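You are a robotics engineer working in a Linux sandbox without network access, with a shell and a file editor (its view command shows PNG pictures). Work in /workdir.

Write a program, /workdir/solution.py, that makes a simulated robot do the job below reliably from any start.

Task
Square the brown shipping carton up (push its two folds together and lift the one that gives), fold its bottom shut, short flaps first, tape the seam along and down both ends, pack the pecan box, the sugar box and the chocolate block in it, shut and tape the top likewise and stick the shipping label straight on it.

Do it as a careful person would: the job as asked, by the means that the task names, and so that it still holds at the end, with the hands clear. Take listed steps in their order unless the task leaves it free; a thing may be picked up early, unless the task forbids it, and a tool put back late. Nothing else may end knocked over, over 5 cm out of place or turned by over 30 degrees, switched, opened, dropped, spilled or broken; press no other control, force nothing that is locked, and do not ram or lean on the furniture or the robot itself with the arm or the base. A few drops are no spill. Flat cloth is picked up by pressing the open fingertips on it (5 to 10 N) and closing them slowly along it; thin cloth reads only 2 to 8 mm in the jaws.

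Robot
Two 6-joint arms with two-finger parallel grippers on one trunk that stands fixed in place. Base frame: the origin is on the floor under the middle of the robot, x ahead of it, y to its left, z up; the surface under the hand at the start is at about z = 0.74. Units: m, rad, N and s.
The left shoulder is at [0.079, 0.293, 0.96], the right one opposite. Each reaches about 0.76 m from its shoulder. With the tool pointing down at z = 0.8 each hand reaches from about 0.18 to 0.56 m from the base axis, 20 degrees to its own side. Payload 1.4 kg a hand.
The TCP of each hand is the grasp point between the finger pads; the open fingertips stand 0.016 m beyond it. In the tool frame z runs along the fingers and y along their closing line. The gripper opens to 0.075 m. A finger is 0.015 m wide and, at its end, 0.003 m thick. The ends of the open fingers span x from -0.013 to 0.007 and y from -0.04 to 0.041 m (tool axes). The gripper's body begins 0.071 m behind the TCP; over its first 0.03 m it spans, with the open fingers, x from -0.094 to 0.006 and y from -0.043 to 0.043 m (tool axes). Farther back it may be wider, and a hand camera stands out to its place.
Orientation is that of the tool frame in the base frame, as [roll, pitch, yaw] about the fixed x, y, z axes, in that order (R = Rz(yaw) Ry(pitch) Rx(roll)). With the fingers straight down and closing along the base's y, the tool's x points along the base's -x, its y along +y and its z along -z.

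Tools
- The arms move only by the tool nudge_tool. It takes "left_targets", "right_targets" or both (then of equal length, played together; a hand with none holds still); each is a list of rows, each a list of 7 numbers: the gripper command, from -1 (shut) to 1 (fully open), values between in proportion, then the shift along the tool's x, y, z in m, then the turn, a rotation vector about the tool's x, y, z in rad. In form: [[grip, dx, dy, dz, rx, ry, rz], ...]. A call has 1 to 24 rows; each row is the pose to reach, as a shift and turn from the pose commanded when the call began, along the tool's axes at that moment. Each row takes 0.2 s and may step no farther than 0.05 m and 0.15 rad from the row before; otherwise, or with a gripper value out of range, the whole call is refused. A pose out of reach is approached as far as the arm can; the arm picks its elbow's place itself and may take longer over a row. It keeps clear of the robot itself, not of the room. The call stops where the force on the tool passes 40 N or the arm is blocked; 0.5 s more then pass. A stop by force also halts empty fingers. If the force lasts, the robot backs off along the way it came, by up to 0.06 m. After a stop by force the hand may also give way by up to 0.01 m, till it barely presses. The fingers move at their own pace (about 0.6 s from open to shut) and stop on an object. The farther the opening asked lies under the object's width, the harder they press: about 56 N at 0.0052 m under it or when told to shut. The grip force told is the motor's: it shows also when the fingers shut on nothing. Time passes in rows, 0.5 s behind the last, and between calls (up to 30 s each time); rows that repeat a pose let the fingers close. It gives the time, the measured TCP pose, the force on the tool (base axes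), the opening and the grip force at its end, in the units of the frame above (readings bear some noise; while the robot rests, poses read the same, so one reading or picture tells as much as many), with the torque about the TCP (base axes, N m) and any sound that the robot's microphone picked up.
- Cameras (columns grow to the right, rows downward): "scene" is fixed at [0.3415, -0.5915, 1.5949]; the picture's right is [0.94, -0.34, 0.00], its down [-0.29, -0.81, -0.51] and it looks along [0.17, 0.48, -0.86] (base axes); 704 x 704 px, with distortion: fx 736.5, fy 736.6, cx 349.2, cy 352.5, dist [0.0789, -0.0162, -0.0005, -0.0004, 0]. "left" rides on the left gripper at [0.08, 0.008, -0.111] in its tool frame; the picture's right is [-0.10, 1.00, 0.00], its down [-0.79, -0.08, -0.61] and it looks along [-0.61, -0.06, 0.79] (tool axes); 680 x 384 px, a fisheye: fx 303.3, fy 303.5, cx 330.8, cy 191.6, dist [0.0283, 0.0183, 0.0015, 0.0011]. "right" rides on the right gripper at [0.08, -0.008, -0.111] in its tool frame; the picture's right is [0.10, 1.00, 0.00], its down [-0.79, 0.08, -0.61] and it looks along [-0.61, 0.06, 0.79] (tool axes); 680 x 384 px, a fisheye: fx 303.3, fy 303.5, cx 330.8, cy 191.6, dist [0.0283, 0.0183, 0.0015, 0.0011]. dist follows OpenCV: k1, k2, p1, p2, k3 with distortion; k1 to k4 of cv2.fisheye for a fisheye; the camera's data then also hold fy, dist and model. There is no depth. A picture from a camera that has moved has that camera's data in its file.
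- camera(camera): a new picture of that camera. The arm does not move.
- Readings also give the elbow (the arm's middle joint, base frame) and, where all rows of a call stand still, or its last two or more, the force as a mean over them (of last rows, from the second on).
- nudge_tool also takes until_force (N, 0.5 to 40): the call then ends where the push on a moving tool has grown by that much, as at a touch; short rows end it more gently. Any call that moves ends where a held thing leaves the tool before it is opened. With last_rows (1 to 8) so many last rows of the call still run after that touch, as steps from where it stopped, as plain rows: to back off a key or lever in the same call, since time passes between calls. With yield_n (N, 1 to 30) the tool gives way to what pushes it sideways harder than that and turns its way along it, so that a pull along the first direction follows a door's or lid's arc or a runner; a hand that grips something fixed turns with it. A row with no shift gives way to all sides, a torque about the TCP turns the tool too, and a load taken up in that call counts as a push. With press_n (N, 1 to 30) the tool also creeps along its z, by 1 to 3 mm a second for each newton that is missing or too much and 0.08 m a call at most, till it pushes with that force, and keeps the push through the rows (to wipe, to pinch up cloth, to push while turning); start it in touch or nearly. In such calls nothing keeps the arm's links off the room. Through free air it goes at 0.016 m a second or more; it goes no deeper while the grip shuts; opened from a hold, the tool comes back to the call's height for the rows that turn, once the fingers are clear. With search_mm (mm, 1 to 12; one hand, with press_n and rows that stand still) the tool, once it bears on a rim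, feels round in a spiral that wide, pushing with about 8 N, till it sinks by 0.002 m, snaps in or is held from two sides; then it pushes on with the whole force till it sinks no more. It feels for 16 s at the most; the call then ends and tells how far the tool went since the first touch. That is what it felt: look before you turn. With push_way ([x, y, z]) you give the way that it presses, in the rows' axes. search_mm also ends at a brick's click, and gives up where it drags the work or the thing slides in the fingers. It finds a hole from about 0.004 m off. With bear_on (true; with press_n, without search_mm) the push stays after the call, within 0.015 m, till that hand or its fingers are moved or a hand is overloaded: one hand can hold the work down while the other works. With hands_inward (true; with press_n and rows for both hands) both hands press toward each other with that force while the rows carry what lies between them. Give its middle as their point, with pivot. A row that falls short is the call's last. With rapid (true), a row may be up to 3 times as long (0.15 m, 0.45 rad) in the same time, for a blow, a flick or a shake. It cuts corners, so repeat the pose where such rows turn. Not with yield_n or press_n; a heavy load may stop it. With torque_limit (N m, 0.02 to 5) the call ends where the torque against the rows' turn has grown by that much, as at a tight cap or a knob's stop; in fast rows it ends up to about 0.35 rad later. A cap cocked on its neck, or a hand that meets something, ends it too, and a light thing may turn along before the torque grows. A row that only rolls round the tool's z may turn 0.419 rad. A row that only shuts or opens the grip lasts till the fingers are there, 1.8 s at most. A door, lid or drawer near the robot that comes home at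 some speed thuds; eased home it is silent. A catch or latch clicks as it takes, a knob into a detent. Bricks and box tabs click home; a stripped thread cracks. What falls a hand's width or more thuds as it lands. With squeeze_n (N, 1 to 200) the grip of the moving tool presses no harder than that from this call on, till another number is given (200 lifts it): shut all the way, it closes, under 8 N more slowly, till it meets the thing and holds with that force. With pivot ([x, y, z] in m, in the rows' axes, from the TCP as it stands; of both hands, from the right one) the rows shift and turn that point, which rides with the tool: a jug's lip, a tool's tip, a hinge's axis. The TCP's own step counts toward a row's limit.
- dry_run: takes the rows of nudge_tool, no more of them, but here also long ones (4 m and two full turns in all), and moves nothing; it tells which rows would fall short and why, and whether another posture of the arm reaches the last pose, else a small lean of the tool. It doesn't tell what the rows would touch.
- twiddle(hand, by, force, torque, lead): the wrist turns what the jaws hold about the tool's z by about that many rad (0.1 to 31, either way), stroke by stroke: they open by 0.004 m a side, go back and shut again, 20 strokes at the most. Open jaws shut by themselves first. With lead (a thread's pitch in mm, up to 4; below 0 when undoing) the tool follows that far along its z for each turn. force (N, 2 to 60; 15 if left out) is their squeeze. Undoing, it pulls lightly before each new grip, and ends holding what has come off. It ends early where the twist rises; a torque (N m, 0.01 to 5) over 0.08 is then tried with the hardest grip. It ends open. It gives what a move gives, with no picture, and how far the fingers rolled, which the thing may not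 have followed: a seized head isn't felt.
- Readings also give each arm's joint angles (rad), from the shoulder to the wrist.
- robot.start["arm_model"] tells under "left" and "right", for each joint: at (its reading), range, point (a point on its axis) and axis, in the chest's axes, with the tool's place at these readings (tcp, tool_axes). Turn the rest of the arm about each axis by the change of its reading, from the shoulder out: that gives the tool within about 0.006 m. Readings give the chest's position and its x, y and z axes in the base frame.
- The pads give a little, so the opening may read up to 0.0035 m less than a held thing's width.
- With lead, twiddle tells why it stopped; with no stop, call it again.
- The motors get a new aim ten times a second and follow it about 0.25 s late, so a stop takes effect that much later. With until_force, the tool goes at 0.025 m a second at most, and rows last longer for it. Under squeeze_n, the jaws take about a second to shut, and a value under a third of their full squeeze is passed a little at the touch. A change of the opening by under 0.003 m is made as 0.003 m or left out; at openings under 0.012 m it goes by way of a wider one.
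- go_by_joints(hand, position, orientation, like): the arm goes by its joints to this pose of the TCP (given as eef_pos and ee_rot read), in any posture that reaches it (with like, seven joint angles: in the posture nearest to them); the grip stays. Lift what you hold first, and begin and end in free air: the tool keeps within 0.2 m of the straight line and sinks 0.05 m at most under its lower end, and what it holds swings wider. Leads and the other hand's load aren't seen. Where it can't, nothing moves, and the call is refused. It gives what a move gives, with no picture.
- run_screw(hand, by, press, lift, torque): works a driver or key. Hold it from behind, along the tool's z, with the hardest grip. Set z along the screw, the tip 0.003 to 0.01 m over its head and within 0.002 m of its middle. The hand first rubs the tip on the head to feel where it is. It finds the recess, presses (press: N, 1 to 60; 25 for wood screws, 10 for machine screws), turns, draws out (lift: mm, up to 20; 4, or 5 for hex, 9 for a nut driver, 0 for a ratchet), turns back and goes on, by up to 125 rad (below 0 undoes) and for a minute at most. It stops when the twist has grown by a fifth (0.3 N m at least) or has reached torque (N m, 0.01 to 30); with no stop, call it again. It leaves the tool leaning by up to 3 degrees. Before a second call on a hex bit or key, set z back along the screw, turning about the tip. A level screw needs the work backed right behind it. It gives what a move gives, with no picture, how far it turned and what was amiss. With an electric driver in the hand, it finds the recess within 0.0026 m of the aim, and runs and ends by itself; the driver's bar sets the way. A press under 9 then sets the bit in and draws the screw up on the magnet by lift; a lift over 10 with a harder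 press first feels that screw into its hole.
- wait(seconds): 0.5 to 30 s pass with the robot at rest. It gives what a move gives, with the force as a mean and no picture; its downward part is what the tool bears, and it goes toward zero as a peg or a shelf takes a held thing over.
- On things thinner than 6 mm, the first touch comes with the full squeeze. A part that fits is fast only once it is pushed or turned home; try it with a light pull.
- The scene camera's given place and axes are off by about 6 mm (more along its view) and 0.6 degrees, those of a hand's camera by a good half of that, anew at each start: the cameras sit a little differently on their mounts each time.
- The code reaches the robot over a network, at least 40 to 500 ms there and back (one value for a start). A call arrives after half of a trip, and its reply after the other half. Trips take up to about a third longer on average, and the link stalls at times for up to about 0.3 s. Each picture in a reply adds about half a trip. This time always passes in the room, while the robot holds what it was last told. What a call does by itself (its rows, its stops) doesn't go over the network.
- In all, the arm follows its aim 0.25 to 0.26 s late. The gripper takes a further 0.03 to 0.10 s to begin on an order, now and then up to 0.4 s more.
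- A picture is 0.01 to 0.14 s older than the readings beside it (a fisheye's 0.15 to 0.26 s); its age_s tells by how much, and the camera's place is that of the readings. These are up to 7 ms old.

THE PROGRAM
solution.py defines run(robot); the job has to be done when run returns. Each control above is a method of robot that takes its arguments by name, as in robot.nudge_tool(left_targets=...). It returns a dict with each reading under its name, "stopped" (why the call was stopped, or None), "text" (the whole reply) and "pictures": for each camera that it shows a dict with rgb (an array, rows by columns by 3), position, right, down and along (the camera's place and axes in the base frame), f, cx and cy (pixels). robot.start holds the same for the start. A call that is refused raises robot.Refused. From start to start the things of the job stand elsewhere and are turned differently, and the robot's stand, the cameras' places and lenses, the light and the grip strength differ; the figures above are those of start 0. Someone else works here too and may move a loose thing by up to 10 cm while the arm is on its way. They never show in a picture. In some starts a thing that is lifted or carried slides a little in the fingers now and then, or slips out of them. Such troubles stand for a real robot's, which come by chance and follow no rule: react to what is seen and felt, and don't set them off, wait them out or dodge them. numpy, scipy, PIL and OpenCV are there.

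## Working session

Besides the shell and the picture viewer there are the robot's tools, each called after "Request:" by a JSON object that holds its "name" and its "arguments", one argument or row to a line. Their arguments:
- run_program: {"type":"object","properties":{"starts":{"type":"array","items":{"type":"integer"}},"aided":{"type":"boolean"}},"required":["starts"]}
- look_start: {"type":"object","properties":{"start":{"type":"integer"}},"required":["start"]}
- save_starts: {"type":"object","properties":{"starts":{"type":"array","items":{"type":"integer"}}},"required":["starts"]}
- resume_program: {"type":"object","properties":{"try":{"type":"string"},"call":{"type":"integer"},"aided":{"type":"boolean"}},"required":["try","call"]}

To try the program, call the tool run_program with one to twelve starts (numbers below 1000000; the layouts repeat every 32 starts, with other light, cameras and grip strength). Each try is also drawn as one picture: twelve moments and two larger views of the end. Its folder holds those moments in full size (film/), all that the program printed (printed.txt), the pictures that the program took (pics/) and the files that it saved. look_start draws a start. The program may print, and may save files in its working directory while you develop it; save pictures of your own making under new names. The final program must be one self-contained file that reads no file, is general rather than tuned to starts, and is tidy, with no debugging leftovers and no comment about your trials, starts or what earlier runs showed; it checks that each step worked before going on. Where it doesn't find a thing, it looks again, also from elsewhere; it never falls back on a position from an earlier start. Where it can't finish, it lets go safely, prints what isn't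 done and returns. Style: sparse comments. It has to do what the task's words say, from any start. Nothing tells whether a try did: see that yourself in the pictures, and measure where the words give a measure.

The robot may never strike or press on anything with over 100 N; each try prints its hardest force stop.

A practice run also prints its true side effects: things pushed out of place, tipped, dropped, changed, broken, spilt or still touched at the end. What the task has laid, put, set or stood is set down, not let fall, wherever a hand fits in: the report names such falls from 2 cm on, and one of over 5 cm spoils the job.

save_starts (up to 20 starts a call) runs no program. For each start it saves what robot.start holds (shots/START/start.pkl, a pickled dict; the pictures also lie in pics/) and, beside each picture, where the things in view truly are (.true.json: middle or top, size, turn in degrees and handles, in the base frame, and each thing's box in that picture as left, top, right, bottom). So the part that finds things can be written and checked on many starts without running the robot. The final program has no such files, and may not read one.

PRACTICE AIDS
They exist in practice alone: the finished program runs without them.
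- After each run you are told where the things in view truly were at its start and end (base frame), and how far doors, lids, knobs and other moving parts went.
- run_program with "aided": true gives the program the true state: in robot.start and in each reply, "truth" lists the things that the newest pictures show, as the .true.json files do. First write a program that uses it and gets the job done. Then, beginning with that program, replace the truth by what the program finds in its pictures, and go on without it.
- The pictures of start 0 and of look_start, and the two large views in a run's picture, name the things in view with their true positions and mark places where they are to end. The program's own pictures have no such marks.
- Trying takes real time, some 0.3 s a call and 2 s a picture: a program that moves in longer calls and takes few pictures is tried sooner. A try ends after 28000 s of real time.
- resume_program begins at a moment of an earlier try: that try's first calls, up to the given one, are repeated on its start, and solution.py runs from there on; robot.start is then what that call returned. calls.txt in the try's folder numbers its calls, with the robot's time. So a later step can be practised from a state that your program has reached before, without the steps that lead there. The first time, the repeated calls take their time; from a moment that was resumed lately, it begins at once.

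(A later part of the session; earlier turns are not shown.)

Request:
{"name": "run_program", "arguments": {
  "starts": [0,3,4,6,9,22,24,26,27,28,29,30],
  "aided": true
}}

```text
start 0: the program ran to its end; ended at 1099 s after 675 calls; force stops 0; side effects: none; picture: runs/099_start0/film.png
truly, at the start (base frame, m): brown shipping carton middle [0.506, -0.044, 0.742], turned -66.0 degrees; pecan box middle [0.476, 0.215, 0.762], turned -82.0 degrees; brown shipping carton inside top [0.461, -0.064, 0.823], turned -66.0 degrees; sugar box middle [0.34, -0.37, 0.762], turned -104.0 degrees; chocolate block middle [0.361, 0.226, 0.753], turned -29.0 degrees; shipping label middle [0.593, 0.241, 0.815], turned -57.0 degrees; brown shipping carton left bottom flap middle [0.41, -0.054, 0.748], turned to 0.0 degrees (shut 90.0, open 0.0); brown shipping carton front bottom flap middle [0.418, -0.083, 0.742], turned to 0.0 degrees (shut 90.0, open 0.0); brown shipping carton back bottom flap middle [0.483, -0.229, 0.751], turned to 0.0 degrees (shut 90.0, open 0.0); brown shipping carton left wall middle [0.494, -0.016, 0.748], turned to 2.0 degrees (shut 90.0, open 0.0); brown shipping carton right bottom flap middle [0.499, -0.255, 0.745], turned to -0.0 degrees (shut 90.0, open 0.0); label feeder middle [0.615, 0.255, 0.777], turned -57.0 degrees; brown shipping carton back wall middle [0.571, -0.19, 0.751], turned to 178.0 degrees (shut 90.0, open 0.0); brown shipping carton left top flap middle [0.579, 0.021, 0.748], turned to 0.0 degrees (shut 90.0, open 0.0); brown shipping carton right wall middle [0.584, -0.217, 0.745], turned to 2.0 degrees (shut 90.0, open 0.0); brown shipping carton front top flap middle [0.594, -0.004, 0.742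], turned to 0.0 degrees (shut 90.0, open 0.0)
truly, at the end (base frame, m): brown shipping carton middle [0.397, -0.068, 0.797], turned 154.0 degrees; shipping label middle [0.419, -0.027, 0.855], turned -116.0 degrees; red tape gun middle [0.536, -0.413, 0.769], turned 1.0 degrees; brown shipping carton right top flap middle [0.369, 0.035, 0.849], turned to 89.8 degrees (shut 90.0, open 0.0); brown shipping carton right wall middle [0.333, 0.054, 0.797], turned to 90.5 degrees (shut 90.0, open 0.0); brown shipping carton back top flap middle [0.452, 0.042, 0.853], turned to 90.0 degrees (shut 90.0, open 0.0); brown shipping carton back wall middle [0.469, 0.079, 0.797], turned to 89.5 degrees (shut 90.0, open 0.0); brown shipping carton front top flap middle [0.415, -0.032, 0.853], turned to 90.1 degrees (shut 90.0, open 0.0); brown shipping carton left top flap middle [0.498, -0.025, 0.849], turned to 89.8 degrees (shut 90.0, open 0.0); brown shipping carton back bottom flap middle [0.452, 0.042, 0.742], turned to 90.0 degrees (shut 90.0, open 0.0); label feeder middle [0.615, 0.255, 0.777], turned -57.0 degrees; brown shipping carton left wall middle [0.534, -0.043, 0.797], turned to 90.5 degrees (shut 90.0, open 0.0)
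truly, parts that move: brown shipping carton left bottom flap turns from 90 (shut) to 0 (open) degrees: 0 at the start, 0 to 147.4 on the way, 89.7 at the end; brown shipping carton front bottom flap turns from 90 (shut) to 0 (open) degrees: 0 at the start, -0.6 to 90.4 on the way, 90 at the end; brown shipping carton back bottom flap turns from 90 (shut) to 0 (open) degrees: 0 at the start, -17.3 to 90.3 on the way, 90 at the end; brown shipping carton left wall turns from 90 (shut) to 0 (open) degrees: 2 at the start, 2 to 135 on the way, 90.5 at the end; brown shipping carton right bottom flap turns from 90 (shut) to 0 (open) degrees: -0 at the start, -0 to 149.9 on the way, 89.7 at the end; brown shipping carton back wall turns from 90 (shut) to 0 (open) degrees: 178 at the start, 45 to 178 on the way, 89.5 at the end; brown shipping carton left top flap turns from 90 (shut) to 0 (open) degrees: 0 at the start, -1.3 to 133.9 on the way, 89.8 at the end; brown shipping carton right wall turns from 90 (shut) to 0 (open) degrees: 2 at the start, 2 to 135 on the way, 90.5 at the end
1075 real 2258
#659 saw tape gu (522 -386 76) e(6 -4 0) 0.87 2.4
#662 saw tape gu (522 -385 76) e(6 -3 0) 0.79 0.9
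#667 gripped tape gun 0.0218 l(324 207 985) F[0 0 0] f[0 0 0] r(522 -453 756) F[ 0  0 -1] f[ 1 -1  1]
#675 saw tape gu (546 -422 0) e(10 -9 -1) 0.83 2.2
                                                                                                                                                                                                                                                                                                                                                                                                                                                                                                                                                                                                                                                                                                                                                                                                                                                                                                                                                                                                                                                                                                                                                                                                                                                                                                                                                                                                                                                                                                                                                                                                                                                                                                                                                                                                                                                                                                                                                                                                                                                                                                                                                                              
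[0]
[1]
FAIL square the carton up: the carton is not square
[2]
[3]
[4]
[5]
[6]
[7]
[8]
[9]
[10]
[11]
[12]
calls 675 time 1098 real 2299

start 3: the program ran to its end; ended at 808 s after 480 calls; force stops 0; side effects: kit pecans is still touched; picture: runs/099_start3/film.png
truly, at the start (base frame, m): brown shipping carton middle [0.493, 0.048, 0.742], turned -87.0 degrees; pecan box middle [0.471, 0.261, 0.762], turned -88.0 degrees; brown shipping carton inside top [0.443, 0.045, 0.823], turned -87.0 degrees; sugar box middle [0.371, -0.305, 0.762], turned 99.0 degrees; chocolate block middle [0.356, 0.277, 0.753], turned 84.0 degrees; shipping label middle [0.606, 0.274, 0.815], turned -68.0 degrees; brown shipping carton left bottom flap middle [0.399, 0.073, 0.748], turned to 0.0 degrees (shut 90.0, open 0.0); brown shipping carton back bottom flap middle [0.406, -0.117, 0.751], turned to 0.0 degrees (shut 90.0, open 0.0); brown shipping carton front bottom flap middle [0.396, 0.043, 0.742], turned to 0.0 degrees (shut 90.0, open 0.0); brown shipping carton right bottom flap middle [0.411, -0.147, 0.745], turned to -0.0 degrees (shut 90.0, open 0.0); brown shipping carton left wall middle [0.491, 0.078, 0.748], turned to 2.0 degrees (shut 90.0, open 0.0); brown shipping carton back wall middle [0.502, -0.111, 0.751], turned to 178.0 degrees (shut 90.0, open 0.0); brown shipping carton right wall middle [0.504, -0.142, 0.745], turned to 2.0 degrees (shut 90.0, open 0.0); brown shipping carton left top flap middle [0.583, 0.084, 0.748], turned to 0.0 degrees (shut 90.0, open 0.0); label feeder middle [0.63, 0.283, 0.777], turned -68.0 degrees; brown shipping carton front top flap middle [0.589, 0.054, 0.742], turned to 0.0 degrees (shut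 90.0, open 0.0)
truly, at the end (base frame, m): brown shipping carton middle [0.308, -0.088, 0.797], turned 100.0 degrees; pecan box middle [0.509, 0.114, 0.818], turned -96.0 degrees; sugar box middle [0.371, -0.305, 0.762], turned 99.0 degrees; chocolate block middle [0.356, 0.277, 0.753], turned 84.0 degrees; shipping label middle [0.606, 0.274, 0.815], turned -68.0 degrees; brown shipping carton right top flap middle [0.368, 0.039, 0.89], turned to 0.0 degrees (shut 90.0, open 0.0); brown shipping carton right wall middle [0.369, 0.039, 0.797], turned to 87.6 degrees (shut 90.0, open 0.0); label feeder middle [0.63, 0.283, 0.777], turned -68.0 degrees; brown shipping carton back top flap middle [0.467, -0.054, 0.894], turned to 0.9 degrees (shut 90.0, open 0.0); brown shipping carton back wall middle [0.468, -0.054, 0.797], turned to 92.4 degrees (shut 90.0, open 0.0); brown shipping carton left top flap middle [0.407, -0.181, 0.89], turned to -0.1 degrees (shut 90.0, open 0.0); brown shipping carton right bottom flap middle [0.377, 0.0, 0.746], turned to 89.9 degrees (shut 90.0, open 0.0); brown shipping carton front top flap middle [0.307, -0.088, 0.894], turned to -1.0 degrees (shut 90.0, open 0.0); brown shipping carton back bottom flap middle [0.428, -0.061, 0.742], turned to 90.1 degrees (shut 90.0, open 0.0); brown shipping carton left wall middle [0.407, -0.181, 0.797], turned to 87.6 degrees (shut 90.0, open 0.0); leaflet middle [0.796, -0.07, 0.873], turned -84.0 degrees
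truly, parts that move: brown shipping carton left bottom flap turns from 90 (shut) to 0 (open) degrees: 0 at the start, 0 to 150.8 on the way, 89.9 at the end; brown shipping carton back bottom flap turns from 90 (shut) to 0 (open) degrees: 0 at the start, -18.2 to 90.3 on the way, 90.1 at the end; brown shipping carton front bottom flap turns from 90 (shut) to 0 (open) degrees: 0 at the start, -1.5 to 90.4 on the way, 90.2 at the end; brown shipping carton right bottom flap turns from 90 (shut) to 0 (open) degrees: -0 at the start, -0 to 148.4 on the way, 89.9 at the end; brown shipping carton left wall turns from 90 (shut) to 0 (open) degrees: 2 at the start, 2 to 134.7 on the way, 87.6 at the end; brown shipping carton back wall turns from 90 (shut) to 0 (open) degrees: 178 at the start, 45.3 to 178 on the way, 92.4 at the end; brown shipping carton right wall turns from 90 (shut) to 0 (open) degrees: 2 at the start, 2 to 134.7 on the way, 87.6 at the end; brown shipping carton left top flap turns from 90 (shut) to 0 (open) degrees: 0 at the start, -1.7 to 2.6 on the way, -0.1 at the end
 0.512   0.117 264.956]
#473 saw pecan b (515 112 265) e(4 0 0) 0.93 0.2
#478 gripped pecan box 0.0535 l(517 142 769) F[ 0  0 -1] f[ 0 -1  0] r(272 -275 984) F[0 0 1] f[0 0 0]
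the left hand has no free way to [ 0.41 -0.09  1.02]
#479 pack:1961 approach:1028 travel:826
                                                                                                                                                                                                                                                                                                                                                                                                                                                                                                                                                                                                                                                                                                                                                                                                                                                                                                                                                                                                                                                                                                                                                                                                                                                                                                                                                                                                                                                                                                                                                                                                                                                                                                                                                                                             
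[0]
[1]
[2]
[3]
[4]
[5]
[6]
FAIL pack: the left hand has no free way to [ 0.42 -0.09  1.02]
FAIL pack: the left hand has no free way to [ 0.41 -0.09  1.02]
FAIL pack: the left hand has no free way to [ 0.41 -0.09  1.02]
FAIL pack: the left hand has no free way to [ 0.41 -0.09  1.02]
FAIL pack: the left hand has no free way to [ 0.41 -0.09  1.02]
FAIL pack: the left hand has no free way to [ 0.41 -0.09  1.02]
FAIL pack: the left hand has no free way to [ 0.41 -0.09  1.02]
calls 480 time 808 real 1571

start 4: the program ran to its end; ended at 996 s after 640 calls; force stops 0; side effects: none; picture: runs/099_start4/film.png
truly, at the start (base frame, m): brown shipping carton middle [0.425, 0.05, 0.742], turned -90.0 degrees; pecan box middle [0.403, 0.26, 0.762], turned -87.0 degrees; brown shipping carton inside top [0.375, 0.05, 0.823], turned -90.0 degrees; sugar box middle [0.315, -0.3, 0.762], turned -92.0 degrees; chocolate block middle [0.273, 0.247, 0.753], turned 129.0 degrees; shipping label middle [0.518, 0.26, 0.815], turned -90.0 degrees; brown shipping carton back bottom flap middle [0.329, -0.11, 0.751], turned to 0.0 degrees (shut 90.0, open 0.0); brown shipping carton front bottom flap middle [0.329, 0.05, 0.742], turned to 0.0 degrees (shut 90.0, open 0.0); brown shipping carton left bottom flap middle [0.333, 0.08, 0.748], turned to 0.0 degrees (shut 90.0, open 0.0); brown shipping carton back wall middle [0.425, -0.11, 0.751], turned to 178.0 degrees (shut 90.0, open 0.0); brown shipping carton left wall middle [0.425, 0.08, 0.748], turned to 2.0 degrees (shut 90.0, open 0.0); brown shipping carton back top flap middle [0.521, -0.11, 0.751], turned to 0.0 degrees (shut 90.0, open 0.0); brown shipping carton front top flap middle [0.521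, 0.05, 0.742], turned to 0.0 degrees (shut 90.0, open 0.0); brown shipping carton left top flap middle [0.517, 0.08, 0.748], turned to 0.0 degrees (shut 90.0, open 0.0); label feeder middle [0.544, 0.26, 0.777], turned -90.0 degrees; red tape gun middle [0.489, -0.366, 0.769], turned 10.0 degrees
truly, at the end (base frame, m): brown shipping carton middle [0.41, -0.083, 0.797], turned 153.0 degrees; shipping label middle [0.427, -0.042, 0.855], turned -117.0 degrees; brown shipping carton right top flap middle [0.381, 0.025, 0.849], turned to 89.9 degrees (shut 90.0, open 0.0); red tape gun middle [0.488, -0.362, 0.769], turned 10.0 degrees; brown shipping carton right wall middle [0.345, 0.043, 0.797], turned to 87.6 degrees (shut 90.0, open 0.0); brown shipping carton back top flap middle [0.46, 0.03, 0.853], turned to 90.0 degrees (shut 90.0, open 0.0); brown shipping carton back wall middle [0.478, 0.066, 0.797], turned to 92.4 degrees (shut 90.0, open 0.0); brown shipping carton front top flap middle [0.428, -0.046, 0.853], turned to 90.1 degrees (shut 90.0, open 0.0); label feeder middle [0.544, 0.26, 0.777], turned -90.0 degrees; brown shipping carton back bottom flap middle [0.46, 0.03, 0.742], turned to 90.0 degrees (shut 90.0, open 0.0); brown shipping carton left wall middle [0.544, -0.059, 0.797], turned to 87.6 degrees (shut 90.0, open 0.0)
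truly, parts that move: brown shipping carton back bottom flap turns from 90 (shut) to 0 (open) degrees: 0 at the start, -19.9 to 90.3 on the way, 90 at the end; brown shipping carton front bottom flap turns from 90 (shut) to 0 (open) degrees: 0 at the start, -0.6 to 90.3 on the way, 90 at the end; brown shipping carton left bottom flap turns from 90 (shut) to 0 (open) degrees: 0 at the start, 0 to 149.9 on the way, 89.7 at the end; brown shipping carton back wall turns from 90 (shut) to 0 (open) degrees: 178 at the start, 45 to 178 on the way, 92.4 at the end; brown shipping carton left wall turns from 90 (shut) to 0 (open) degrees: 2 at the start, 2 to 135 on the way, 87.6 at the end; brown shipping carton back top flap turns from 90 (shut) to 0 (open) degrees: 0 at the start, -0.7 to 90.3 on the way, 90 at the end; brown shipping carton front top flap turns from 90 (shut) to 0 (open) degrees: 0 at the start, -5.7 to 90.3 on the way, 90.1 at the end; brown shipping carton left top flap turns from 90 (shut) to 0 (open) degrees: 0 at the start, -1.1 to 144.9 on the way, 89.9 at the end
-1] f[-1  0  1]
#626 saw tape gu (498 -377 42) e(-3 2 0) 0.87 1.2
#628 saw tape gu (499 -374 43) e(-2 5 1) 0.71 0.8
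#632 gripped tape gun 0.0218 l(324 199 983) F[0 0 1] f[0 0 0] r(462 -433 755) F[ 0  0 -1] f[ 0 -1  0]
#640 saw tape gu (486 -363 9) e(-2 -1 -1) 0.85 1.4
                                                                                                                                                                                                                                                                                                                                                                                                                                                                                                                                                                                                                                                                                                                                                                                                                                                                                                                                                                                                                                                                                                                                                                                                                                                                                                                                                                                                                                                                                                                                                                                                                                                                                                                                                                                                                                                                                                                                                                                                                                                                                                                                                                                                                                  
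[0]
[1]
[2]
[3]
[4]
[5]
[6]
[7]
[8]
[9]
[10]
[11]
[12]
calls 640 time 995 real 2083

start 6: the program ran to its end; ended at 909 s after 628 calls; force stops 0; side effects: none; picture: runs/099_start6/film.png
truly, at the start (base frame, m): brown shipping carton middle [0.454, 0.108, 0.742], turned -83.0 degrees; pecan box middle [0.525, 0.306, 0.762], turned -119.0 degrees; brown shipping carton inside top [0.404, 0.102, 0.823], turned -83.0 degrees; sugar box middle [0.409, -0.235, 0.762], turned -83.0 degrees; chocolate block middle [0.398, 0.311, 0.753], turned -149.0 degrees; shipping label middle [0.686, 0.313, 0.815], turned -92.0 degrees; brown shipping carton back bottom flap middle [0.377, -0.062, 0.751], turned to 0.0 degrees (shut 90.0, open 0.0); brown shipping carton right bottom flap middle [0.384, -0.092, 0.745], turned to -0.0 degrees (shut 90.0, open 0.0); brown shipping carton front bottom flap middle [0.358, 0.097, 0.742], turned to 0.0 degrees (shut 90.0, open 0.0); brown shipping carton left bottom flap middle [0.358, 0.127, 0.748], turned to 0.0 degrees (shut 90.0, open 0.0); brown shipping carton back wall middle [0.472, -0.051, 0.751], turned to 178.0 degrees (shut 90.0, open 0.0); brown shipping carton left wall middle [0.45, 0.138, 0.748], turned to 2.0 degrees (shut 90.0, open 0.0); brown shipping carton right wall middle [0.476, -0.081, 0.745], turned to 2.0 degrees (shut 90.0, open 0.0); brown shipping carton left top flap middle [0.542, 0.149, 0.748], turned to 0.0 degrees (shut 90.0, open 0.0); brown shipping carton front top flap middle [0.549, 0.119, 0.742], turned to 0.0 degrees (shut 90.0, open 0.0); brown shipping carton back top flap middle [0.568, -0.04, 0.751], turned to 0.0 degrees (shut 90.0, open 0.0)
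truly, at the end (base frame, m): brown shipping carton middle [0.412, -0.075, 0.797], turned 153.0 degrees; shipping label middle [0.686, 0.313, 0.815], turned -92.0 degrees; brown shipping carton right top flap middle [0.383, 0.033, 0.849], turned to 89.6 degrees (shut 90.0, open 0.0); brown shipping carton back top flap middle [0.465, 0.045, 0.877], turned to 53.3 degrees (shut 90.0, open 0.0); brown shipping carton right wall middle [0.346, 0.05, 0.797], turned to 87.6 degrees (shut 90.0, open 0.0); brown shipping carton front top flap middle [0.426, -0.046, 0.877], turned to 53.3 degrees (shut 90.0, open 0.0); brown shipping carton back wall middle [0.48, 0.074, 0.797], turned to 92.4 degrees (shut 90.0, open 0.0); brown shipping carton left top flap middle [0.508, -0.034, 0.849], turned to 89.6 degrees (shut 90.0, open 0.0); brown shipping carton left wall middle [0.546, -0.051, 0.797], turned to 87.6 degrees (shut 90.0, open 0.0); red tape gun middle [0.826, -0.275, 0.769], turned 129.0 degrees
truly, parts that move: brown shipping carton back bottom flap turns from 90 (shut) to 0 (open) degrees: 0 at the start, -20 to 90.3 on the way, 90 at the end; brown shipping carton right bottom flap turns from 90 (shut) to 0 (open) degrees: -0 at the start, -0 to 147.1 on the way, 89.7 at the end; brown shipping carton front bottom flap turns from 90 (shut) to 0 (open) degrees: 0 at the start, -0.9 to 90.3 on the way, 90 at the end; brown shipping carton left bottom flap turns from 90 (shut) to 0 (open) degrees: 0 at the start, 0 to 147.7 on the way, 89.7 at the end; brown shipping carton back wall turns from 90 (shut) to 0 (open) degrees: 178 at the start, 45 to 178 on the way, 92.4 at the end; brown shipping carton left wall turns from 90 (shut) to 0 (open) degrees: 2 at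 the start, 2 to 135 on the way, 87.6 at the end; brown shipping carton right wall turns from 90 (shut) to 0 (open) degrees: 2 at the start, 2 to 135 on the way, 87.6 at the end; brown shipping carton left top flap turns from 90 (shut) to 0 (open) degrees: 0 at the start, -1.1 to 146.8 on the way, 89.6 at the end
) e(-274 -1 -54) 0.00 2.2
#627 saw tape gu (763 -218 128) e(-63 57 -1) 0.19 2.6
#627 saw tape gu (741 -233 161) e(-85 42 32) 0.06 2.5
#627 saw tape gu (775 -224 122) e(-51 51 -7) 0.17 2.5
shut and tape the top: the tape does not cover the seam
#627 work:2135 seal:1831
                                                                                                                                                                                                                                                                                                                                                                                                                                                                                                                                                                                                                                                                                                                                                                                                                                                                                                                                                                                                                                                                                                                                                                                                                                                                                                                                                                                                                                                                                                                                                                                                                                                                                                                                                                    

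[3]
[4]
[5]
[6]
[7]
[8]
[9]
[10]
SLIP #502 6.5s r(653 -270 1161)
FAIL gun: stopped in row 9 (right hand): the held thing left the tool; the commanded pose is now the measured one
FAIL handling: the tape gun is not to be seen
FAIL shut and tape the top: the tape does not cover the seam
FAIL handling: the tape gun is not to be seen
FAIL shut and tape the top: the tape does not cover the seam
FAIL handling: the tape gun is not to be seen
FAIL shut and tape the top: the tape does not cover the seam
calls 628 time 908 real 1949

start 9: the program ran to its end; ended at 1157 s after 623 calls; force stops 0; side effects: none; picture: runs/099_start9/film.png
truly, at the start (base frame, m): brown shipping carton middle [0.425, 0.0, 0.742], turned -90.0 degrees; pecan box middle [0.367, 0.239, 0.762], turned -77.0 degrees; brown shipping carton inside top [0.375, 0.0, 0.823], turned -90.0 degrees; sugar box middle [0.315, -0.35, 0.762], turned -92.0 degrees; chocolate block middle [0.267, 0.226, 0.753], turned 104.0 degrees; shipping label middle [0.518, 0.21, 0.815], turned -90.0 degrees; brown shipping carton front bottom flap middle [0.329, 0.0, 0.742], turned to 0.0 degrees (shut 90.0, open 0.0); brown shipping carton left bottom flap middle [0.333, 0.03, 0.748], turned to 0.0 degrees (shut 90.0, open 0.0); brown shipping carton back bottom flap middle [0.329, -0.16, 0.751], turned to 0.0 degrees (shut 90.0, open 0.0); brown shipping carton left wall middle [0.425, 0.03, 0.748], turned to 2.0 degrees (shut 90.0, open 0.0); brown shipping carton back wall middle [0.425, -0.16, 0.751], turned to 178.0 degrees (shut 90.0, open 0.0); brown shipping carton left top flap middle [0.517, 0.03, 0.748], turned to 0.0 degrees (shut 90.0, open 0.0); brown shipping carton front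 top flap middle [0.521, 0.0, 0.742], turned to 0.0 degrees (shut 90.0, open 0.0); brown shipping carton back top flap middle [0.521, -0.16, 0.751], turned to 0.0 degrees (shut 90.0, open 0.0); label feeder middle [0.544, 0.21, 0.777], turned -90.0 degrees
truly, at the end (base frame, m): brown shipping carton middle [0.404, -0.079, 0.797], turned 152.0 degrees; shipping label middle [0.423, -0.037, 0.855], turned -118.0 degrees; brown shipping carton right top flap middle [0.377, 0.029, 0.849], turned to 89.8 degrees (shut 90.0, open 0.0); red tape gun middle [0.485, -0.416, 0.769], turned 11.0 degrees; brown shipping carton right wall middle [0.34, 0.047, 0.797], turned to 87.6 degrees (shut 90.0, open 0.0); brown shipping carton back top flap middle [0.456, 0.032, 0.853], turned to 90.0 degrees (shut 90.0, open 0.0); brown shipping carton back wall middle [0.475, 0.068, 0.797], turned to 92.4 degrees (shut 90.0, open 0.0); brown shipping carton front top flap middle [0.423, -0.043, 0.853], turned to 90.1 degrees (shut 90.0, open 0.0); brown shipping carton right bottom flap middle [0.377, 0.029, 0.745], turned to 89.7 degrees (shut 90.0, open 0.0); label feeder middle [0.544, 0.21, 0.777], turned -90.0 degrees; brown shipping carton back bottom flap middle [0.456, 0.032, 0.742], turned to 90.0 degrees (shut 90.0, open 0.0); brown shipping carton left top flap middle [0.502, -0.04, 0.849], turned to 89.8 degrees (shut 90.0, open 0.0); brown shipping carton left wall middle [0.538, -0.057, 0.797], turned to 87.6 degrees (shut 90.0, open 0.0)
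truly, parts that move: brown shipping carton front bottom flap turns from 90 (shut) to 0 (open) degrees: 0 at the start, -0.7 to 90.3 on the way, 90 at the end; brown shipping carton left bottom flap turns from 90 (shut) to 0 (open) degrees: 0 at the start, 0 to 150.4 on the way, 89.7 at the end; brown shipping carton back bottom flap turns from 90 (shut) to 0 (open) degrees: 0 at the start, -18.1 to 90.3 on the way, 90 at the end; brown shipping carton left wall turns from 90 (shut) to 0 (open) degrees: 2 at the start, 2 to 135 on the way, 87.6 at the end; brown shipping carton back wall turns from 90 (shut) to 0 (open) degrees: 178 at the start, 45 to 178 on the way, 92.4 at the end; brown shipping carton left top flap turns from 90 (shut) to 0 (open) degrees: 0 at the start, -1.4 to 147.8 on the way, 89.8 at the end; brown shipping carton front top flap turns from 90 (shut) to 0 (open) degrees: 0 at the start, -4.1 to 90.3 on the way, 90.1 at the end; brown shipping carton back top flap turns from 90 (shut) to 0 (open) degrees: 0 at the start, -0.6 to 90.3 on the way, 90 at the end
[-1 -1  1]
#609 saw tape gu (493 -426 34) e(12 2 0) 0.89 1.2
#611 saw tape gu (495 -423 34) e(14 5 0) 0.77 0.9
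#615 gripped tape gun 0.0218 l(327 201 983) F[0 0 0] f[ 0 -1  0] r(450 -475 756) F[ 0  0 -1] f[ 0 -1  2]
#623 saw tape gu (497 -417 10) e(12 -1 -1) 0.80 1.2
                                                                                                                                                                                                                                                                                                                                                                                                                                                                                                                                                                                                                                                                                                                                                                                                                                                                                                                                                                                                                                                                                                                                                                                                                                                                                                                                                                                                                                                                                                                                                                                                                                                                                                                                                                                                                                                                                                                                                                                                                                                                                                                                                                                                                                  
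[0]
[1]
[2]
[3]
[4]
[5]
[6]
[7]
[8]
[9]
[10]
[11]
[12]
calls 623 time 1156 real 2314

start 22: the program ran to its end; ended at 510 s after 344 calls; force stops 0; side effects: none; picture: runs/099_start22/film.png
truly, at the start (base frame, m): brown shipping carton middle [0.467, -0.053, 0.742], turned -95.0 degrees; pecan box middle [0.478, 0.24, 0.762], turned 94.0 degrees; brown shipping carton inside top [0.417, -0.049, 0.823], turned -95.0 degrees; sugar box middle [0.359, -0.376, 0.762], turned -119.0 degrees; chocolate block middle [0.374, 0.176, 0.753], turned -174.0 degrees; shipping label middle [0.576, 0.154, 0.815], turned -74.0 degrees; brown shipping carton back bottom flap middle [0.357, -0.205, 0.751], turned to 0.0 degrees (shut 90.0, open 0.0); brown shipping carton front bottom flap middle [0.371, -0.045, 0.742], turned to 0.0 degrees (shut 90.0, open 0.0); brown shipping carton left bottom flap middle [0.377, -0.016, 0.748], turned to 0.0 degrees (shut 90.0, open 0.0); brown shipping carton right bottom flap middle [0.359, -0.235, 0.745], turned to -0.0 degrees (shut 90.0, open 0.0); brown shipping carton back wall middle [0.453, -0.213, 0.751], turned to 178.0 degrees (shut 90.0, open 0.0); brown shipping carton left wall middle [0.469, -0.023, 0.748], turned to 2.0 degrees (shut 90.0, open 0.0); brown shipping carton right wall middle [0.451, -0.243, 0.745], turned to 2.0 degrees (shut 90.0, open 0.0); label feeder middle [0.601, 0.161, 0.777], turned -74.0 degrees; brown shipping carton back top flap middle [0.549, -0.221, 0.751], turned to 0.0 degrees (shut 90.0, open 0.0); brown shipping carton front top flap middle [0.563, -0.061, 0.742], turned to 0.0 degrees (shut 90.0, open 0.0)
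truly, at the end (base frame, m): brown shipping carton middle [0.411, -0.088, 0.876], turned -29.0 degrees; pecan box middle [0.478, 0.24, 0.762], turned 94.0 degrees; brown shipping carton inside top [0.451, -0.017, 0.926], turned -29.0 degrees; sugar box middle [0.359, -0.376, 0.762], turned -119.0 degrees; chocolate block middle [0.374, 0.176, 0.753], turned -174.0 degrees; shipping label middle [0.576, 0.154, 0.815], turned -74.0 degrees; brown shipping carton front bottom flap middle [0.427, -0.06, 0.956], turned to 53.4 degrees (shut 90.0, open 0.0); brown shipping carton left bottom flap middle [0.391, 0.015, 0.928], turned to 90.8 degrees (shut 90.0, open 0.0); brown shipping carton left wall middle [0.356, 0.036, 0.876], turned to 87.6 degrees (shut 90.0, open 0.0); brown shipping carton back bottom flap middle [0.481, 0.023, 0.956], turned to 53.3 degrees (shut 90.0, open 0.0); brown shipping carton right bottom flap middle [0.517, -0.052, 0.927], turned to 91.2 degrees (shut 90.0, open 0.0); brown shipping carton right wall middle [0.552, -0.073, 0.876], turned to 87.6 degrees (shut 90.0, open 0.0); brown shipping carton front top flap middle [0.411, -0.089, 0.78], turned to -0.5 degrees (shut 90.0, open 0.0); brown shipping carton back wall middle [0.497, 0.051, 0.876], turned to 92.4 degrees (shut 90.0, open 0.0); brown shipping carton right top flap middle [0.552, -0.073, 0.784], turned to -0.0 degrees (shut 90.0, open 0.0); brown shipping carton left top flap middle [0.357, 0.036, 0.784], turned to 1.0 degrees (shut 90.0, open 0.0)
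truly, parts that move: brown shipping carton back bottom flap turns from 90 (shut) to 0 (open) degrees: 0 at the start, -9.9 to 90.3 on the way, 53.3 at the end; brown shipping carton front bottom flap turns from 90 (shut) to 0 (open) degrees: 0 at the start, -0.5 to 90.4 on the way, 53.4 at the end; brown shipping carton left bottom flap turns from 90 (shut) to 0 (open) degrees: 0 at the start, 0 to 150.3 on the way, 90.8 at the end; brown shipping carton right bottom flap turns from 90 (shut) to 0 (open) degrees: -0 at the start, -0 to 150.1 on the way, 91.2 at the end; brown shipping carton back wall turns from 90 (shut) to 0 (open) degrees: 178 at the start, 45 to 178 on the way, 92.4 at the end; brown shipping carton left wall turns from 90 (shut) to 0 (open) degrees: 2 at the start, 2 to 135 on the way, 87.6 at the end; brown shipping carton right wall turns from 90 (shut) to 0 (open) degrees: 2 at the start, 2 to 135 on the way, 87.6 at the end; brown shipping carton back top flap turns from 90 (shut) to 0 (open) degrees: 0 at the start, 0 to 11.1 on the way, 2 at the end
244 -110 -44) 0.00 2.8
#343 saw tape gu (720 -333 99) e(-14 -19 -20) 0.10 2.1
#343 saw tape gu (708 -302 105) e(-26 12 -14) 0.13 2.3
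#343 saw tape gu (755 -313 64) e(21 1 -55) 0.09 1.3
shut and tape the bottom: the tape does not cover the seam
#343 work:2135 seal:1831
                                                                                                                                                                                                                                                                                                                                                                                                                                                                                                                                                                                                                                                                                                                                                                                                                                                                                                                                                                                                                                                                                                                                                                                                                                                                                                                                                                                                                                                                                                                                                                                                                                                                                                                                                                         
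[0]
[1]
[2]
[3]
[4]
SLIP #218 2.5s r(599 -425 961)
FAIL gun: stopped in row 10 (right hand): the held thing left the tool; the commanded pose is now the measured one
FAIL handling: the tape gun is not to be seen
FAIL shut and tape the bottom: the tape does not cover the seam
FAIL handling: the tape gun is not to be seen
FAIL shut and tape the bottom: the tape does not cover the seam
FAIL handling: the tape gun is not to be seen
FAIL shut and tape the bottom: the tape does not cover the seam
calls 344 time 508 real 1050

start 24: the program ran to its end; ended at 1231 s after 724 calls; force stops 1, the hardest at 40 N; side effects: none; picture: runs/099_start24/film.png
truly, at the start (base frame, m): brown shipping carton middle [0.442, 0.097, 0.742], turned -94.0 degrees; pecan box middle [0.461, 0.353, 0.762], turned -92.0 degrees; brown shipping carton inside top [0.392, 0.101, 0.823], turned -94.0 degrees; sugar box middle [0.363, -0.224, 0.762], turned -94.0 degrees; chocolate block middle [0.367, 0.281, 0.753], turned -109.0 degrees; shipping label middle [0.598, 0.36, 0.815], turned -128.0 degrees; brown shipping carton back bottom flap middle [0.334, -0.055, 0.751], turned to 0.0 degrees (shut 90.0, open 0.0); brown shipping carton right bottom flap middle [0.336, -0.085, 0.745], turned to -0.0 degrees (shut 90.0, open 0.0); brown shipping carton front bottom flap middle [0.346, 0.104, 0.742], turned to 0.0 degrees (shut 90.0, open 0.0); brown shipping carton back wall middle [0.43, -0.062, 0.751], turned to 178.0 degrees (shut 90.0, open 0.0); brown shipping carton left bottom flap middle [0.352, 0.134, 0.748], turned to 0.0 degrees (shut 90.0, open 0.0); brown shipping carton right wall middle [0.428, -0.092, 0.745], turned to 2.0 degrees (shut 90.0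, open 0.0); brown shipping carton left wall middle [0.444, 0.128, 0.748], turned to 2.0 degrees (shut 90.0, open 0.0); label feeder middle [0.618, 0.344, 0.777], turned -128.0 degrees; brown shipping carton left top flap middle [0.536, 0.121, 0.748], turned to 0.0 degrees (shut 90.0, open 0.0); brown shipping carton back top flap middle [0.526, -0.069, 0.751], turned to 0.0 degrees (shut 90.0, open 0.0)
truly, at the end (base frame, m): brown shipping carton middle [0.429, -0.068, 0.797], turned 154.0 degrees; shipping label middle [0.451, -0.028, 0.855], turned -116.0 degrees; brown shipping carton right top flap middle [0.399, 0.039, 0.849], turned to 89.8 degrees (shut 90.0, open 0.0); red tape gun middle [0.557, -0.345, 0.769], turned 5.0 degrees; brown shipping carton right wall middle [0.362, 0.056, 0.797], turned to 87.6 degrees (shut 90.0, open 0.0); brown shipping carton back top flap middle [0.477, 0.045, 0.853], turned to 90.0 degrees (shut 90.0, open 0.0); brown shipping carton back wall middle [0.495, 0.082, 0.797], turned to 92.4 degrees (shut 90.0, open 0.0); brown shipping carton front top flap middle [0.447, -0.032, 0.853], turned to 90.1 degrees (shut 90.0, open 0.0); brown shipping carton back bottom flap middle [0.477, 0.045, 0.742], turned to 90.0 degrees (shut 90.0, open 0.0); brown shipping carton left top flap middle [0.525, -0.026, 0.849], turned to 89.8 degrees (shut 90.0, open 0.0); label feeder middle [0.618, 0.344, 0.777], turned -128.0 degrees; brown shipping carton left wall middle [0.563, -0.042, 0.797], turned to 87.6 degrees (shut 90.0, open 0.0)
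truly, parts that move: brown shipping carton back bottom flap turns from 90 (shut) to 0 (open) degrees: 0 at the start, -17.3 to 90.3 on the way, 90 at the end; brown shipping carton right bottom flap turns from 90 (shut) to 0 (open) degrees: -0 at the start, -0 to 148.6 on the way, 89.7 at the end; brown shipping carton front bottom flap turns from 90 (shut) to 0 (open) degrees: 0 at the start, -0.8 to 90.3 on the way, 90 at the end; brown shipping carton back wall turns from 90 (shut) to 0 (open) degrees: 178 at the start, 45 to 178 on the way, 92.4 at the end; brown shipping carton left bottom flap turns from 90 (shut) to 0 (open) degrees: 0 at the start, 0 to 151.3 on the way, 89.7 at the end; brown shipping carton right wall turns from 90 (shut) to 0 (open) degrees: 2 at the start, 2 to 135 on the way, 87.6 at the end; brown shipping carton left wall turns from 90 (shut) to 0 (open) degrees: 2 at the start, 2 to 135 on the way, 87.6 at the end; brown shipping carton left top flap turns from 90 (shut) to 0 (open) degrees: 0 at the start, -1.4 to 144.3 on the way, 89.8 at the end
1] f[0 1 0]
#710 saw tape gu (523 -366 49) e(-9 -5 0) 0.84 1.6
#712 saw tape gu (521 -365 49) e(-11 -4 0) 0.78 0.9
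#716 gripped tape gun 0.0217 l(338 207 980) F[-1  0  3] f[1 0 0] r(489 -427 754) F[0 0 0] f[ 0 -1  0]
#724 saw tape gu (548 -354 4) e(-9 -9 -1) 0.75 1.5
                                                                                                                                                                                                                                                                                                                                                                                                                                                                                                                                                                                                                                                                                                                                                                                                                                                                                                                                                                                                                                                                                                                                                                                                                                                                                                                                                                                                                                                                                                                                                                                                                                                                                                                                                                                                                                                                                                   
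[0]
[1]
FAIL handling: a fingertip has slid off its fold
FAIL square the carton up: the carton is not square
FAIL handling: stopped in row 9 (right hand): the force on the tool passed its limit at 40 N (the readings are from after the stop); the commanded pose is now the me
FAIL square the carton up: the carton is not square
[2]
[3]
[4]
[5]
[6]
[7]
[8]
[9]
[10]
[11]
[12]
calls 724 time 1231 real 2461

start 26: the program ran to its end; ended at 1348 s after 708 calls; force stops 0; side effects: none; picture: runs/099_start26/film.png
truly, at the start (base frame, m): pecan box middle [0.358, 0.32, 0.762], turned 3.0 degrees; brown shipping carton inside top [0.363, 0.063, 0.823], turned -111.0 degrees; sugar box middle [0.267, -0.337, 0.762], turned -73.0 degrees; chocolate block middle [0.329, 0.24, 0.753], turned 8.0 degrees; shipping label middle [0.505, 0.27, 0.815], turned -93.0 degrees; brown shipping carton back bottom flap middle [0.262, -0.07, 0.751], turned to 0.0 degrees (shut 90.0, open 0.0); brown shipping carton right bottom flap middle [0.255, -0.099, 0.745], turned to -0.0 degrees (shut 90.0, open 0.0); brown shipping carton back wall middle [0.352, -0.104, 0.751], turned to 178.0 degrees (shut 90.0, open 0.0); brown shipping carton right wall middle [0.341, -0.133, 0.745], turned to 2.0 degrees (shut 90.0, open 0.0); brown shipping carton front bottom flap middle [0.32, 0.079, 0.742], turned to 0.0 degrees (shut 90.0, open 0.0); brown shipping carton left bottom flap middle [0.334, 0.106, 0.748], turned to 0.0 degrees (shut 90.0, open 0.0); brown shipping carton left wall middle [0.42, 0.073, 0.748], turned to 2.0 degrees (shut 90.0, open 0.0); brown shipping carton back top flap middle [0.442, -0.139, 0.751], turned to 0.0 degrees (shut 90.0, open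 0.0); brown shipping carton right top flap middle [0.427, -0.166, 0.745], turned to -0.0 degrees (shut 90.0, open 0.0); brown shipping carton front top flap middle [0.499, 0.01, 0.742], turned to 0.0 degrees (shut 90.0, open 0.0); label feeder middle [0.531, 0.268, 0.777], turned -93.0 degrees
truly, at the end (base frame, m): brown shipping carton middle [0.368, -0.105, 0.797], turned 143.0 degrees; shipping label middle [0.398, -0.07, 0.855], turned -127.0 degrees; red tape gun middle [0.507, -0.397, 0.769], turned 12.0 degrees; brown shipping carton right wall middle [0.325, 0.029, 0.797], turned to 87.6 degrees (shut 90.0, open 0.0); brown shipping carton back top flap middle [0.436, -0.003, 0.853], turned to 90.0 degrees (shut 90.0, open 0.0); brown shipping carton back wall middle [0.461, 0.03, 0.797], turned to 92.4 degrees (shut 90.0, open 0.0); brown shipping carton front top flap middle [0.392, -0.073, 0.853], turned to 90.1 degrees (shut 90.0, open 0.0); label feeder middle [0.531, 0.268, 0.777], turned -93.0 degrees; brown shipping carton left top flap middle [0.47, -0.082, 0.849], turned to 90.8 degrees (shut 90.0, open 0.0); brown shipping carton left wall middle [0.504, -0.104, 0.797], turned to 87.6 degrees (shut 90.0, open 0.0)
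truly, parts that move: brown shipping carton back bottom flap turns from 90 (shut) to 0 (open) degrees: 0 at the start, -18.1 to 90.3 on the way, 90 at the end; brown shipping carton right bottom flap turns from 90 (shut) to 0 (open) degrees: -0 at the start, -0 to 151.7 on the way, 89.7 at the end; brown shipping carton back wall turns from 90 (shut) to 0 (open) degrees: 178 at the start, 45 to 178 on the way, 92.4 at the end; brown shipping carton right wall turns from 90 (shut) to 0 (open) degrees: 2 at the start, 2 to 135 on the way, 87.6 at the end; brown shipping carton front bottom flap turns from 90 (shut) to 0 (open) degrees: 0 at the start, -0.7 to 90.5 on the way, 90 at the end; brown shipping carton left bottom flap turns from 90 (shut) to 0 (open) degrees: 0 at the start, 0 to 153.2 on the way, 89.7 at the end; brown shipping carton left wall turns from 90 (shut) to 0 (open) degrees: 2 at the start, 2 to 135 on the way, 87.6 at the end; brown shipping carton back top flap turns from 90 (shut) to 0 (open) degrees: 0 at the start, -0.1 to 90.3 on the way, 90 at the end
-1] f[0 0 0]
#694 saw tape gu (534 -397 42) e(18 17 3) 0.82 1.4
#696 saw tape gu (535 -394 42) e(19 20 3) 0.78 0.9
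#700 gripped tape gun 0.0217 l(303 172 984) F[0 0 0] f[0 0 0] r(497 -451 755) F[ 0  0 -1] f[-2  0  0]
#708 saw tape gu (525 -384 14) e(18 13 2) 0.82 1.5
                                                                                                                                                                                                                                                                                                                                                                                                                                                                                                                                                                                                                                                                                                                                                                                                                                                                                                                                                                                                                                                                                                                                                                                                                                                                                                                                                                                                                                                                                                                                                                                                                                                                                                                                                                                                                                                                                                                                                                                                                                                                         
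[0]
[1]
FAIL handling: a fingertip has slid off its fold
FAIL square the carton up: the carton is not square
FAIL square the carton up: the carton is not square
[2]
[3]
[4]
[5]
[6]
[7]
[8]
[9]
[10]
[11]
[12]
calls 708 time 1347 real 2611

start 27: the program ran to its end; ended at 1212 s after 727 calls; force stops 1, the hardest at 40 N; side effects: none; picture: runs/099_start27/film.png
truly, at the start (base frame, m): brown shipping carton middle [0.425, 0.1, 0.742], turned -90.0 degrees; pecan box middle [0.436, 0.316, 0.762], turned 87.0 degrees; brown shipping carton inside top [0.375, 0.1, 0.823], turned -90.0 degrees; sugar box middle [0.275, -0.273, 0.762], turned 75.0 degrees; chocolate block middle [0.29, 0.36, 0.753], turned -92.0 degrees; shipping label middle [0.518, 0.31, 0.815], turned -90.0 degrees; brown shipping carton back bottom flap middle [0.329, -0.06, 0.751], turned to 0.0 degrees (shut 90.0, open 0.0); brown shipping carton right bottom flap middle [0.333, -0.09, 0.745], turned to -0.0 degrees (shut 90.0, open 0.0); brown shipping carton left bottom flap middle [0.333, 0.13, 0.748], turned to 0.0 degrees (shut 90.0, open 0.0); brown shipping carton back wall middle [0.425, -0.06, 0.751], turned to 178.0 degrees (shut 90.0, open 0.0); brown shipping carton front bottom flap middle [0.329, 0.1, 0.742], turned to 0.0 degrees (shut 90.0, open 0.0); brown shipping carton left wall middle [0.425, 0.13, 0.748], turned to 2.0 degrees (shut 90.0, open 0.0); label feeder middle [0.544, 0.31, 0.777], turned -90.0 degrees; brown shipping carton right wall middle [0.425, -0.09, 0.745], turned to 2.0 degrees (shut 90.0, open 0.0); brown shipping carton left top flap middle [0.517, 0.13, 0.748], turned to 0.0 degrees (shut 90.0, open 0.0); brown shipping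 carton back top flap middle [0.521, -0.06, 0.751], turned to 0.0 degrees (shut 90.0, open 0.0)
truly, at the end (base frame, m): brown shipping carton middle [0.415, -0.068, 0.797], turned 155.0 degrees; shipping label middle [0.43, -0.028, 0.855], turned -116.0 degrees; red tape gun middle [0.494, -0.314, 0.769], turned 11.0 degrees; brown shipping carton right top flap middle [0.382, 0.039, 0.849], turned to 89.9 degrees (shut 90.0, open 0.0); brown shipping carton right wall middle [0.345, 0.054, 0.797], turned to 87.6 degrees (shut 90.0, open 0.0); brown shipping carton back top flap middle [0.461, 0.046, 0.853], turned to 90.0 degrees (shut 90.0, open 0.0); brown shipping carton back wall middle [0.478, 0.083, 0.797], turned to 92.4 degrees (shut 90.0, open 0.0); brown shipping carton front top flap middle [0.432, -0.031, 0.853], turned to 90.1 degrees (shut 90.0, open 0.0); label feeder middle [0.544, 0.31, 0.777], turned -90.0 degrees; brown shipping carton left top flap middle [0.51, -0.024, 0.849], turned to 90.5 degrees (shut 90.0, open 0.0); brown shipping carton front bottom flap middle [0.432, -0.031, 0.742], turned to 90.0 degrees (shut 90.0, open 0.0); brown shipping carton left wall middle [0.548, -0.04, 0.797], turned to 87.6 degrees (shut 90.0, open 0.0)
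truly, parts that move: brown shipping carton back bottom flap turns from 90 (shut) to 0 (open) degrees: 0 at the start, -18.4 to 90.3 on the way, 90 at the end; brown shipping carton right bottom flap turns from 90 (shut) to 0 (open) degrees: -0 at the start, -1.6 to 146.3 on the way, 89.7 at the end; brown shipping carton left bottom flap turns from 90 (shut) to 0 (open) degrees: 0 at the start, 0 to 151 on the way, 89.7 at the end; brown shipping carton back wall turns from 90 (shut) to 0 (open) degrees: 178 at the start, 45 to 178 on the way, 92.4 at the end; brown shipping carton front bottom flap turns from 90 (shut) to 0 (open) degrees: 0 at the start, -1.5 to 90.3 on the way, 90 at the end; brown shipping carton left wall turns from 90 (shut) to 0 (open) degrees: 2 at the start, 2 to 135 on the way, 87.6 at the end; brown shipping carton right wall turns from 90 (shut) to 0 (open) degrees: 2 at the start, 2 to 135 on the way, 87.6 at the end; brown shipping carton left top flap turns from 90 (shut) to 0 (open) degrees: 0 at the start, -1.2 to 149.2 on the way, 90.5 at the end
1]
#713 saw tape gu (501 -340 52) e(-9 -13 -2) 0.90 2.1
#715 saw tape gu (497 -341 52) e(-13 -14 -2) 0.78 0.9
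#719 gripped tape gun 0.0218 l(327 203 985) F[ 0  0 -1] f[0 0 0] r(470 -404 755) F[ 0  0 -1] f[-1  0  0]
#727 saw tape gu (487 -329 10) e(-7 -15 -1) 0.80 1.8
                                                                                                                                                                                                                                                                                                                                                                                                                                                                                                                                                                                                                                                                                                                                                                                                                                                                                                                                                                                                                                                                                                                                                                                                                                                                                                                                                                                                                                                                                                                                                                                                                                                                                                                                                                                   
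[0]
[1]
FAIL handling: stopped in row 5 (left hand): the force on the tool passed its limit at 40 N (the readings are from after the stop); the commanded pose is now the mea
FAIL square the carton up: the carton is not square
FAIL square the carton up: the carton is not square
[2]
OFF r 23
OFF r 0
[3]
[4]
[5]
[6]
[7]
[8]
SLIP #457 3.0s l(407 224 921)
FAIL pack: stopped in row 8 (left hand): the held thing left the tool; the commanded pose is now the measured one
[9]
[10]
[11]
[12]
calls 727 time 1212 real 2527

start 28: the program ran to its end; ended at 1187 s after 622 calls; force stops 0; side effects: none; picture: runs/099_start28/film.png
truly, at the start (base frame, m): brown shipping carton middle [0.398, 0.041, 0.742], turned -94.0 degrees; pecan box middle [0.465, 0.256, 0.762], turned 95.0 degrees; brown shipping carton inside top [0.349, 0.044, 0.823], turned -94.0 degrees; sugar box middle [0.316, -0.302, 0.762], turned 84.0 degrees; chocolate block middle [0.345, 0.356, 0.753], turned -94.0 degrees; shipping label middle [0.582, 0.256, 0.815], turned -94.0 degrees; brown shipping carton back bottom flap middle [0.292, -0.112, 0.751], turned to 0.0 degrees (shut 90.0, open 0.0); brown shipping carton front bottom flap middle [0.302, 0.047, 0.742], turned to 0.0 degrees (shut 90.0, open 0.0); brown shipping carton left bottom flap middle [0.308, 0.077, 0.748], turned to 0.0 degrees (shut 90.0, open 0.0); brown shipping carton back wall middle [0.388, -0.118, 0.751], turned to 178.0 degrees (shut 90.0, open 0.0); brown shipping carton left wall middle [0.4, 0.071, 0.748], turned to 2.0 degrees (shut 90.0, open 0.0); brown shipping carton left top flap middle [0.493, 0.065, 0.748], turned to 0.0 degrees (shut 90.0, open 0.0); brown shipping carton back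 top flap middle [0.484, -0.125, 0.751], turned to 0.0 degrees (shut 90.0, open 0.0); brown shipping carton front top flap middle [0.494, 0.035, 0.742], turned to 0.0 degrees (shut 90.0, open 0.0); label feeder middle [0.608, 0.254, 0.777], turned -94.0 degrees
truly, at the end (base frame, m): brown shipping carton middle [0.412, -0.07, 0.797], turned 154.0 degrees; shipping label middle [0.43, -0.028, 0.855], turned -115.0 degrees; red tape gun middle [0.544, -0.346, 0.769], turned -13.0 degrees; brown shipping carton right top flap middle [0.382, 0.037, 0.849], turned to 89.7 degrees (shut 90.0, open 0.0); brown shipping carton right wall middle [0.344, 0.054, 0.797], turned to 87.6 degrees (shut 90.0, open 0.0); brown shipping carton back top flap middle [0.46, 0.043, 0.853], turned to 90.0 degrees (shut 90.0, open 0.0); brown shipping carton back wall middle [0.478, 0.08, 0.797], turned to 92.4 degrees (shut 90.0, open 0.0); brown shipping carton front top flap middle [0.43, -0.034, 0.853], turned to 90.0 degrees (shut 90.0, open 0.0); brown shipping carton left top flap middle [0.508, -0.028, 0.849], turned to 89.7 degrees (shut 90.0, open 0.0); label feeder middle [0.608, 0.254, 0.777], turned -94.0 degrees; brown shipping carton left wall middle [0.546, -0.044, 0.797], turned to 87.6 degrees (shut 90.0, open 0.0)
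truly, parts that move: brown shipping carton back bottom flap turns from 90 (shut) to 0 (open) degrees: 0 at the start, -17.6 to 90.3 on the way, 90 at the end; brown shipping carton front bottom flap turns from 90 (shut) to 0 (open) degrees: 0 at the start, -1.5 to 90.4 on the way, 90 at the end; brown shipping carton left bottom flap turns from 90 (shut) to 0 (open) degrees: 0 at the start, 0 to 150.3 on the way, 89.7 at the end; brown shipping carton back wall turns from 90 (shut) to 0 (open) degrees: 178 at the start, 45.1 to 178 on the way, 92.4 at the end; brown shipping carton left wall turns from 90 (shut) to 0 (open) degrees: 2 at the start, 2 to 134.9 on the way, 87.6 at the end; brown shipping carton left top flap turns from 90 (shut) to 0 (open) degrees: 0 at the start, -1.1 to 146.3 on the way, 89.7 at the end; brown shipping carton back top flap turns from 90 (shut) to 0 (open) degrees: 0 at the start, 0 to 90.3 on the way, 90 at the end; brown shipping carton front top flap turns from 90 (shut) to 0 (open) degrees: 0 at the start, -1.4 to 90.3 on the way, 90 at the end
[1 0 1]
#608 saw tape gu (525 -358 54) e(-4 -9 -1) 0.82 1.5
#610 saw tape gu (524 -357 54) e(-5 -8 -1) 0.79 0.9
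#614 gripped tape gun 0.0218 l(329 204 984) F[0 0 0] f[0 0 0] r(499 -421 755) F[ 0  0 -1] f[-2  0  0]
#622 saw tape gu (543 -362 -14) e(-1 -16 -1) 0.72 1.6
                                                                                                                                                                                                                                                                                                                                                                                                                                                                                                                                                                                                                                                                                                                                                                                                                                                                                                                                                                                                                                                                                                                                                                                                                                                                                                                                                                                                                                                                                                                                                                                                                                                                                                                                                                                                                                                                                                                                                                                                                                                                                                                                                                                                                                  
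[0]
[1]
[2]
[3]
[4]
[5]
[6]
[7]
[8]
[9]
[10]
[11]
[12]
calls 622 time 1186 real 2417

start 29: the program ran to its end; ended at 1037 s after 651 calls; force stops 0; side effects: none; picture: runs/099_start29/film.png
truly, at the start (base frame, m): brown shipping carton middle [0.475, 0.0, 0.742], turned -90.0 degrees; pecan box middle [0.455, 0.269, 0.762], turned 60.0 degrees; brown shipping carton inside top [0.425, 0.0, 0.823], turned -90.0 degrees; sugar box middle [0.365, -0.35, 0.762], turned -92.0 degrees; chocolate block middle [0.335, 0.225, 0.753], turned -163.0 degrees; shipping label middle [0.568, 0.21, 0.815], turned -90.0 degrees; brown shipping carton back bottom flap middle [0.379, -0.16, 0.751], turned to 0.0 degrees (shut 90.0, open 0.0); brown shipping carton right bottom flap middle [0.383, -0.19, 0.745], turned to -0.0 degrees (shut 90.0, open 0.0); brown shipping carton front bottom flap middle [0.379, 0.0, 0.742], turned to 0.0 degrees (shut 90.0, open 0.0); brown shipping carton left bottom flap middle [0.383, 0.03, 0.748], turned to 0.0 degrees (shut 90.0, open 0.0); brown shipping carton back wall middle [0.475, -0.16, 0.751], turned to 178.0 degrees (shut 90.0, open 0.0); brown shipping carton right wall middle [0.475, -0.19, 0.745], turned to 2.0 degrees (shut 90.0, open 0.0); brown shipping carton left wall middle [0.475, 0.03, 0.748], turned to 2.0 degrees (shut 90.0, open 0.0); label feeder middle [0.594, 0.21, 0.777], turned -90.0 degrees; brown shipping carton back top flap middle [0.571, -0.16, 0.751], turned to 0.0 degrees (shut 90.0, open 0.0); brown shipping carton right top flap middle [0.567, -0.19, 0.745], turned to -0.0 degrees (shut 90.0, open 0.0)
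truly, at the end (base frame, m): brown shipping carton middle [0.42, -0.073, 0.797], turned 157.0 degrees; shipping label middle [0.436, -0.034, 0.855], turned -113.0 degrees; red tape gun middle [0.538, -0.409, 0.769], turned 10.0 degrees; brown shipping carton right top flap middle [0.386, 0.029, 0.849], turned to 89.8 degrees (shut 90.0, open 0.0); brown shipping carton right wall middle [0.349, 0.046, 0.797], turned to 90.5 degrees (shut 90.0, open 0.0); brown shipping carton back top flap middle [0.469, 0.04, 0.853], turned to 90.0 degrees (shut 90.0, open 0.0); brown shipping carton back wall middle [0.485, 0.077, 0.797], turned to 89.5 degrees (shut 90.0, open 0.0); brown shipping carton front top flap middle [0.436, -0.036, 0.853], turned to 90.1 degrees (shut 90.0, open 0.0); brown shipping carton back bottom flap middle [0.469, 0.04, 0.742], turned to 90.0 degrees (shut 90.0, open 0.0); label feeder middle [0.594, 0.21, 0.777], turned -90.0 degrees; brown shipping carton front bottom flap middle [0.436, -0.036, 0.742], turned to 90.0 degrees (shut 90.0, open 0.0); brown shipping carton left wall middle [0.555, -0.041, 0.797], turned to 90.5 degrees (shut 90.0, open 0.0)
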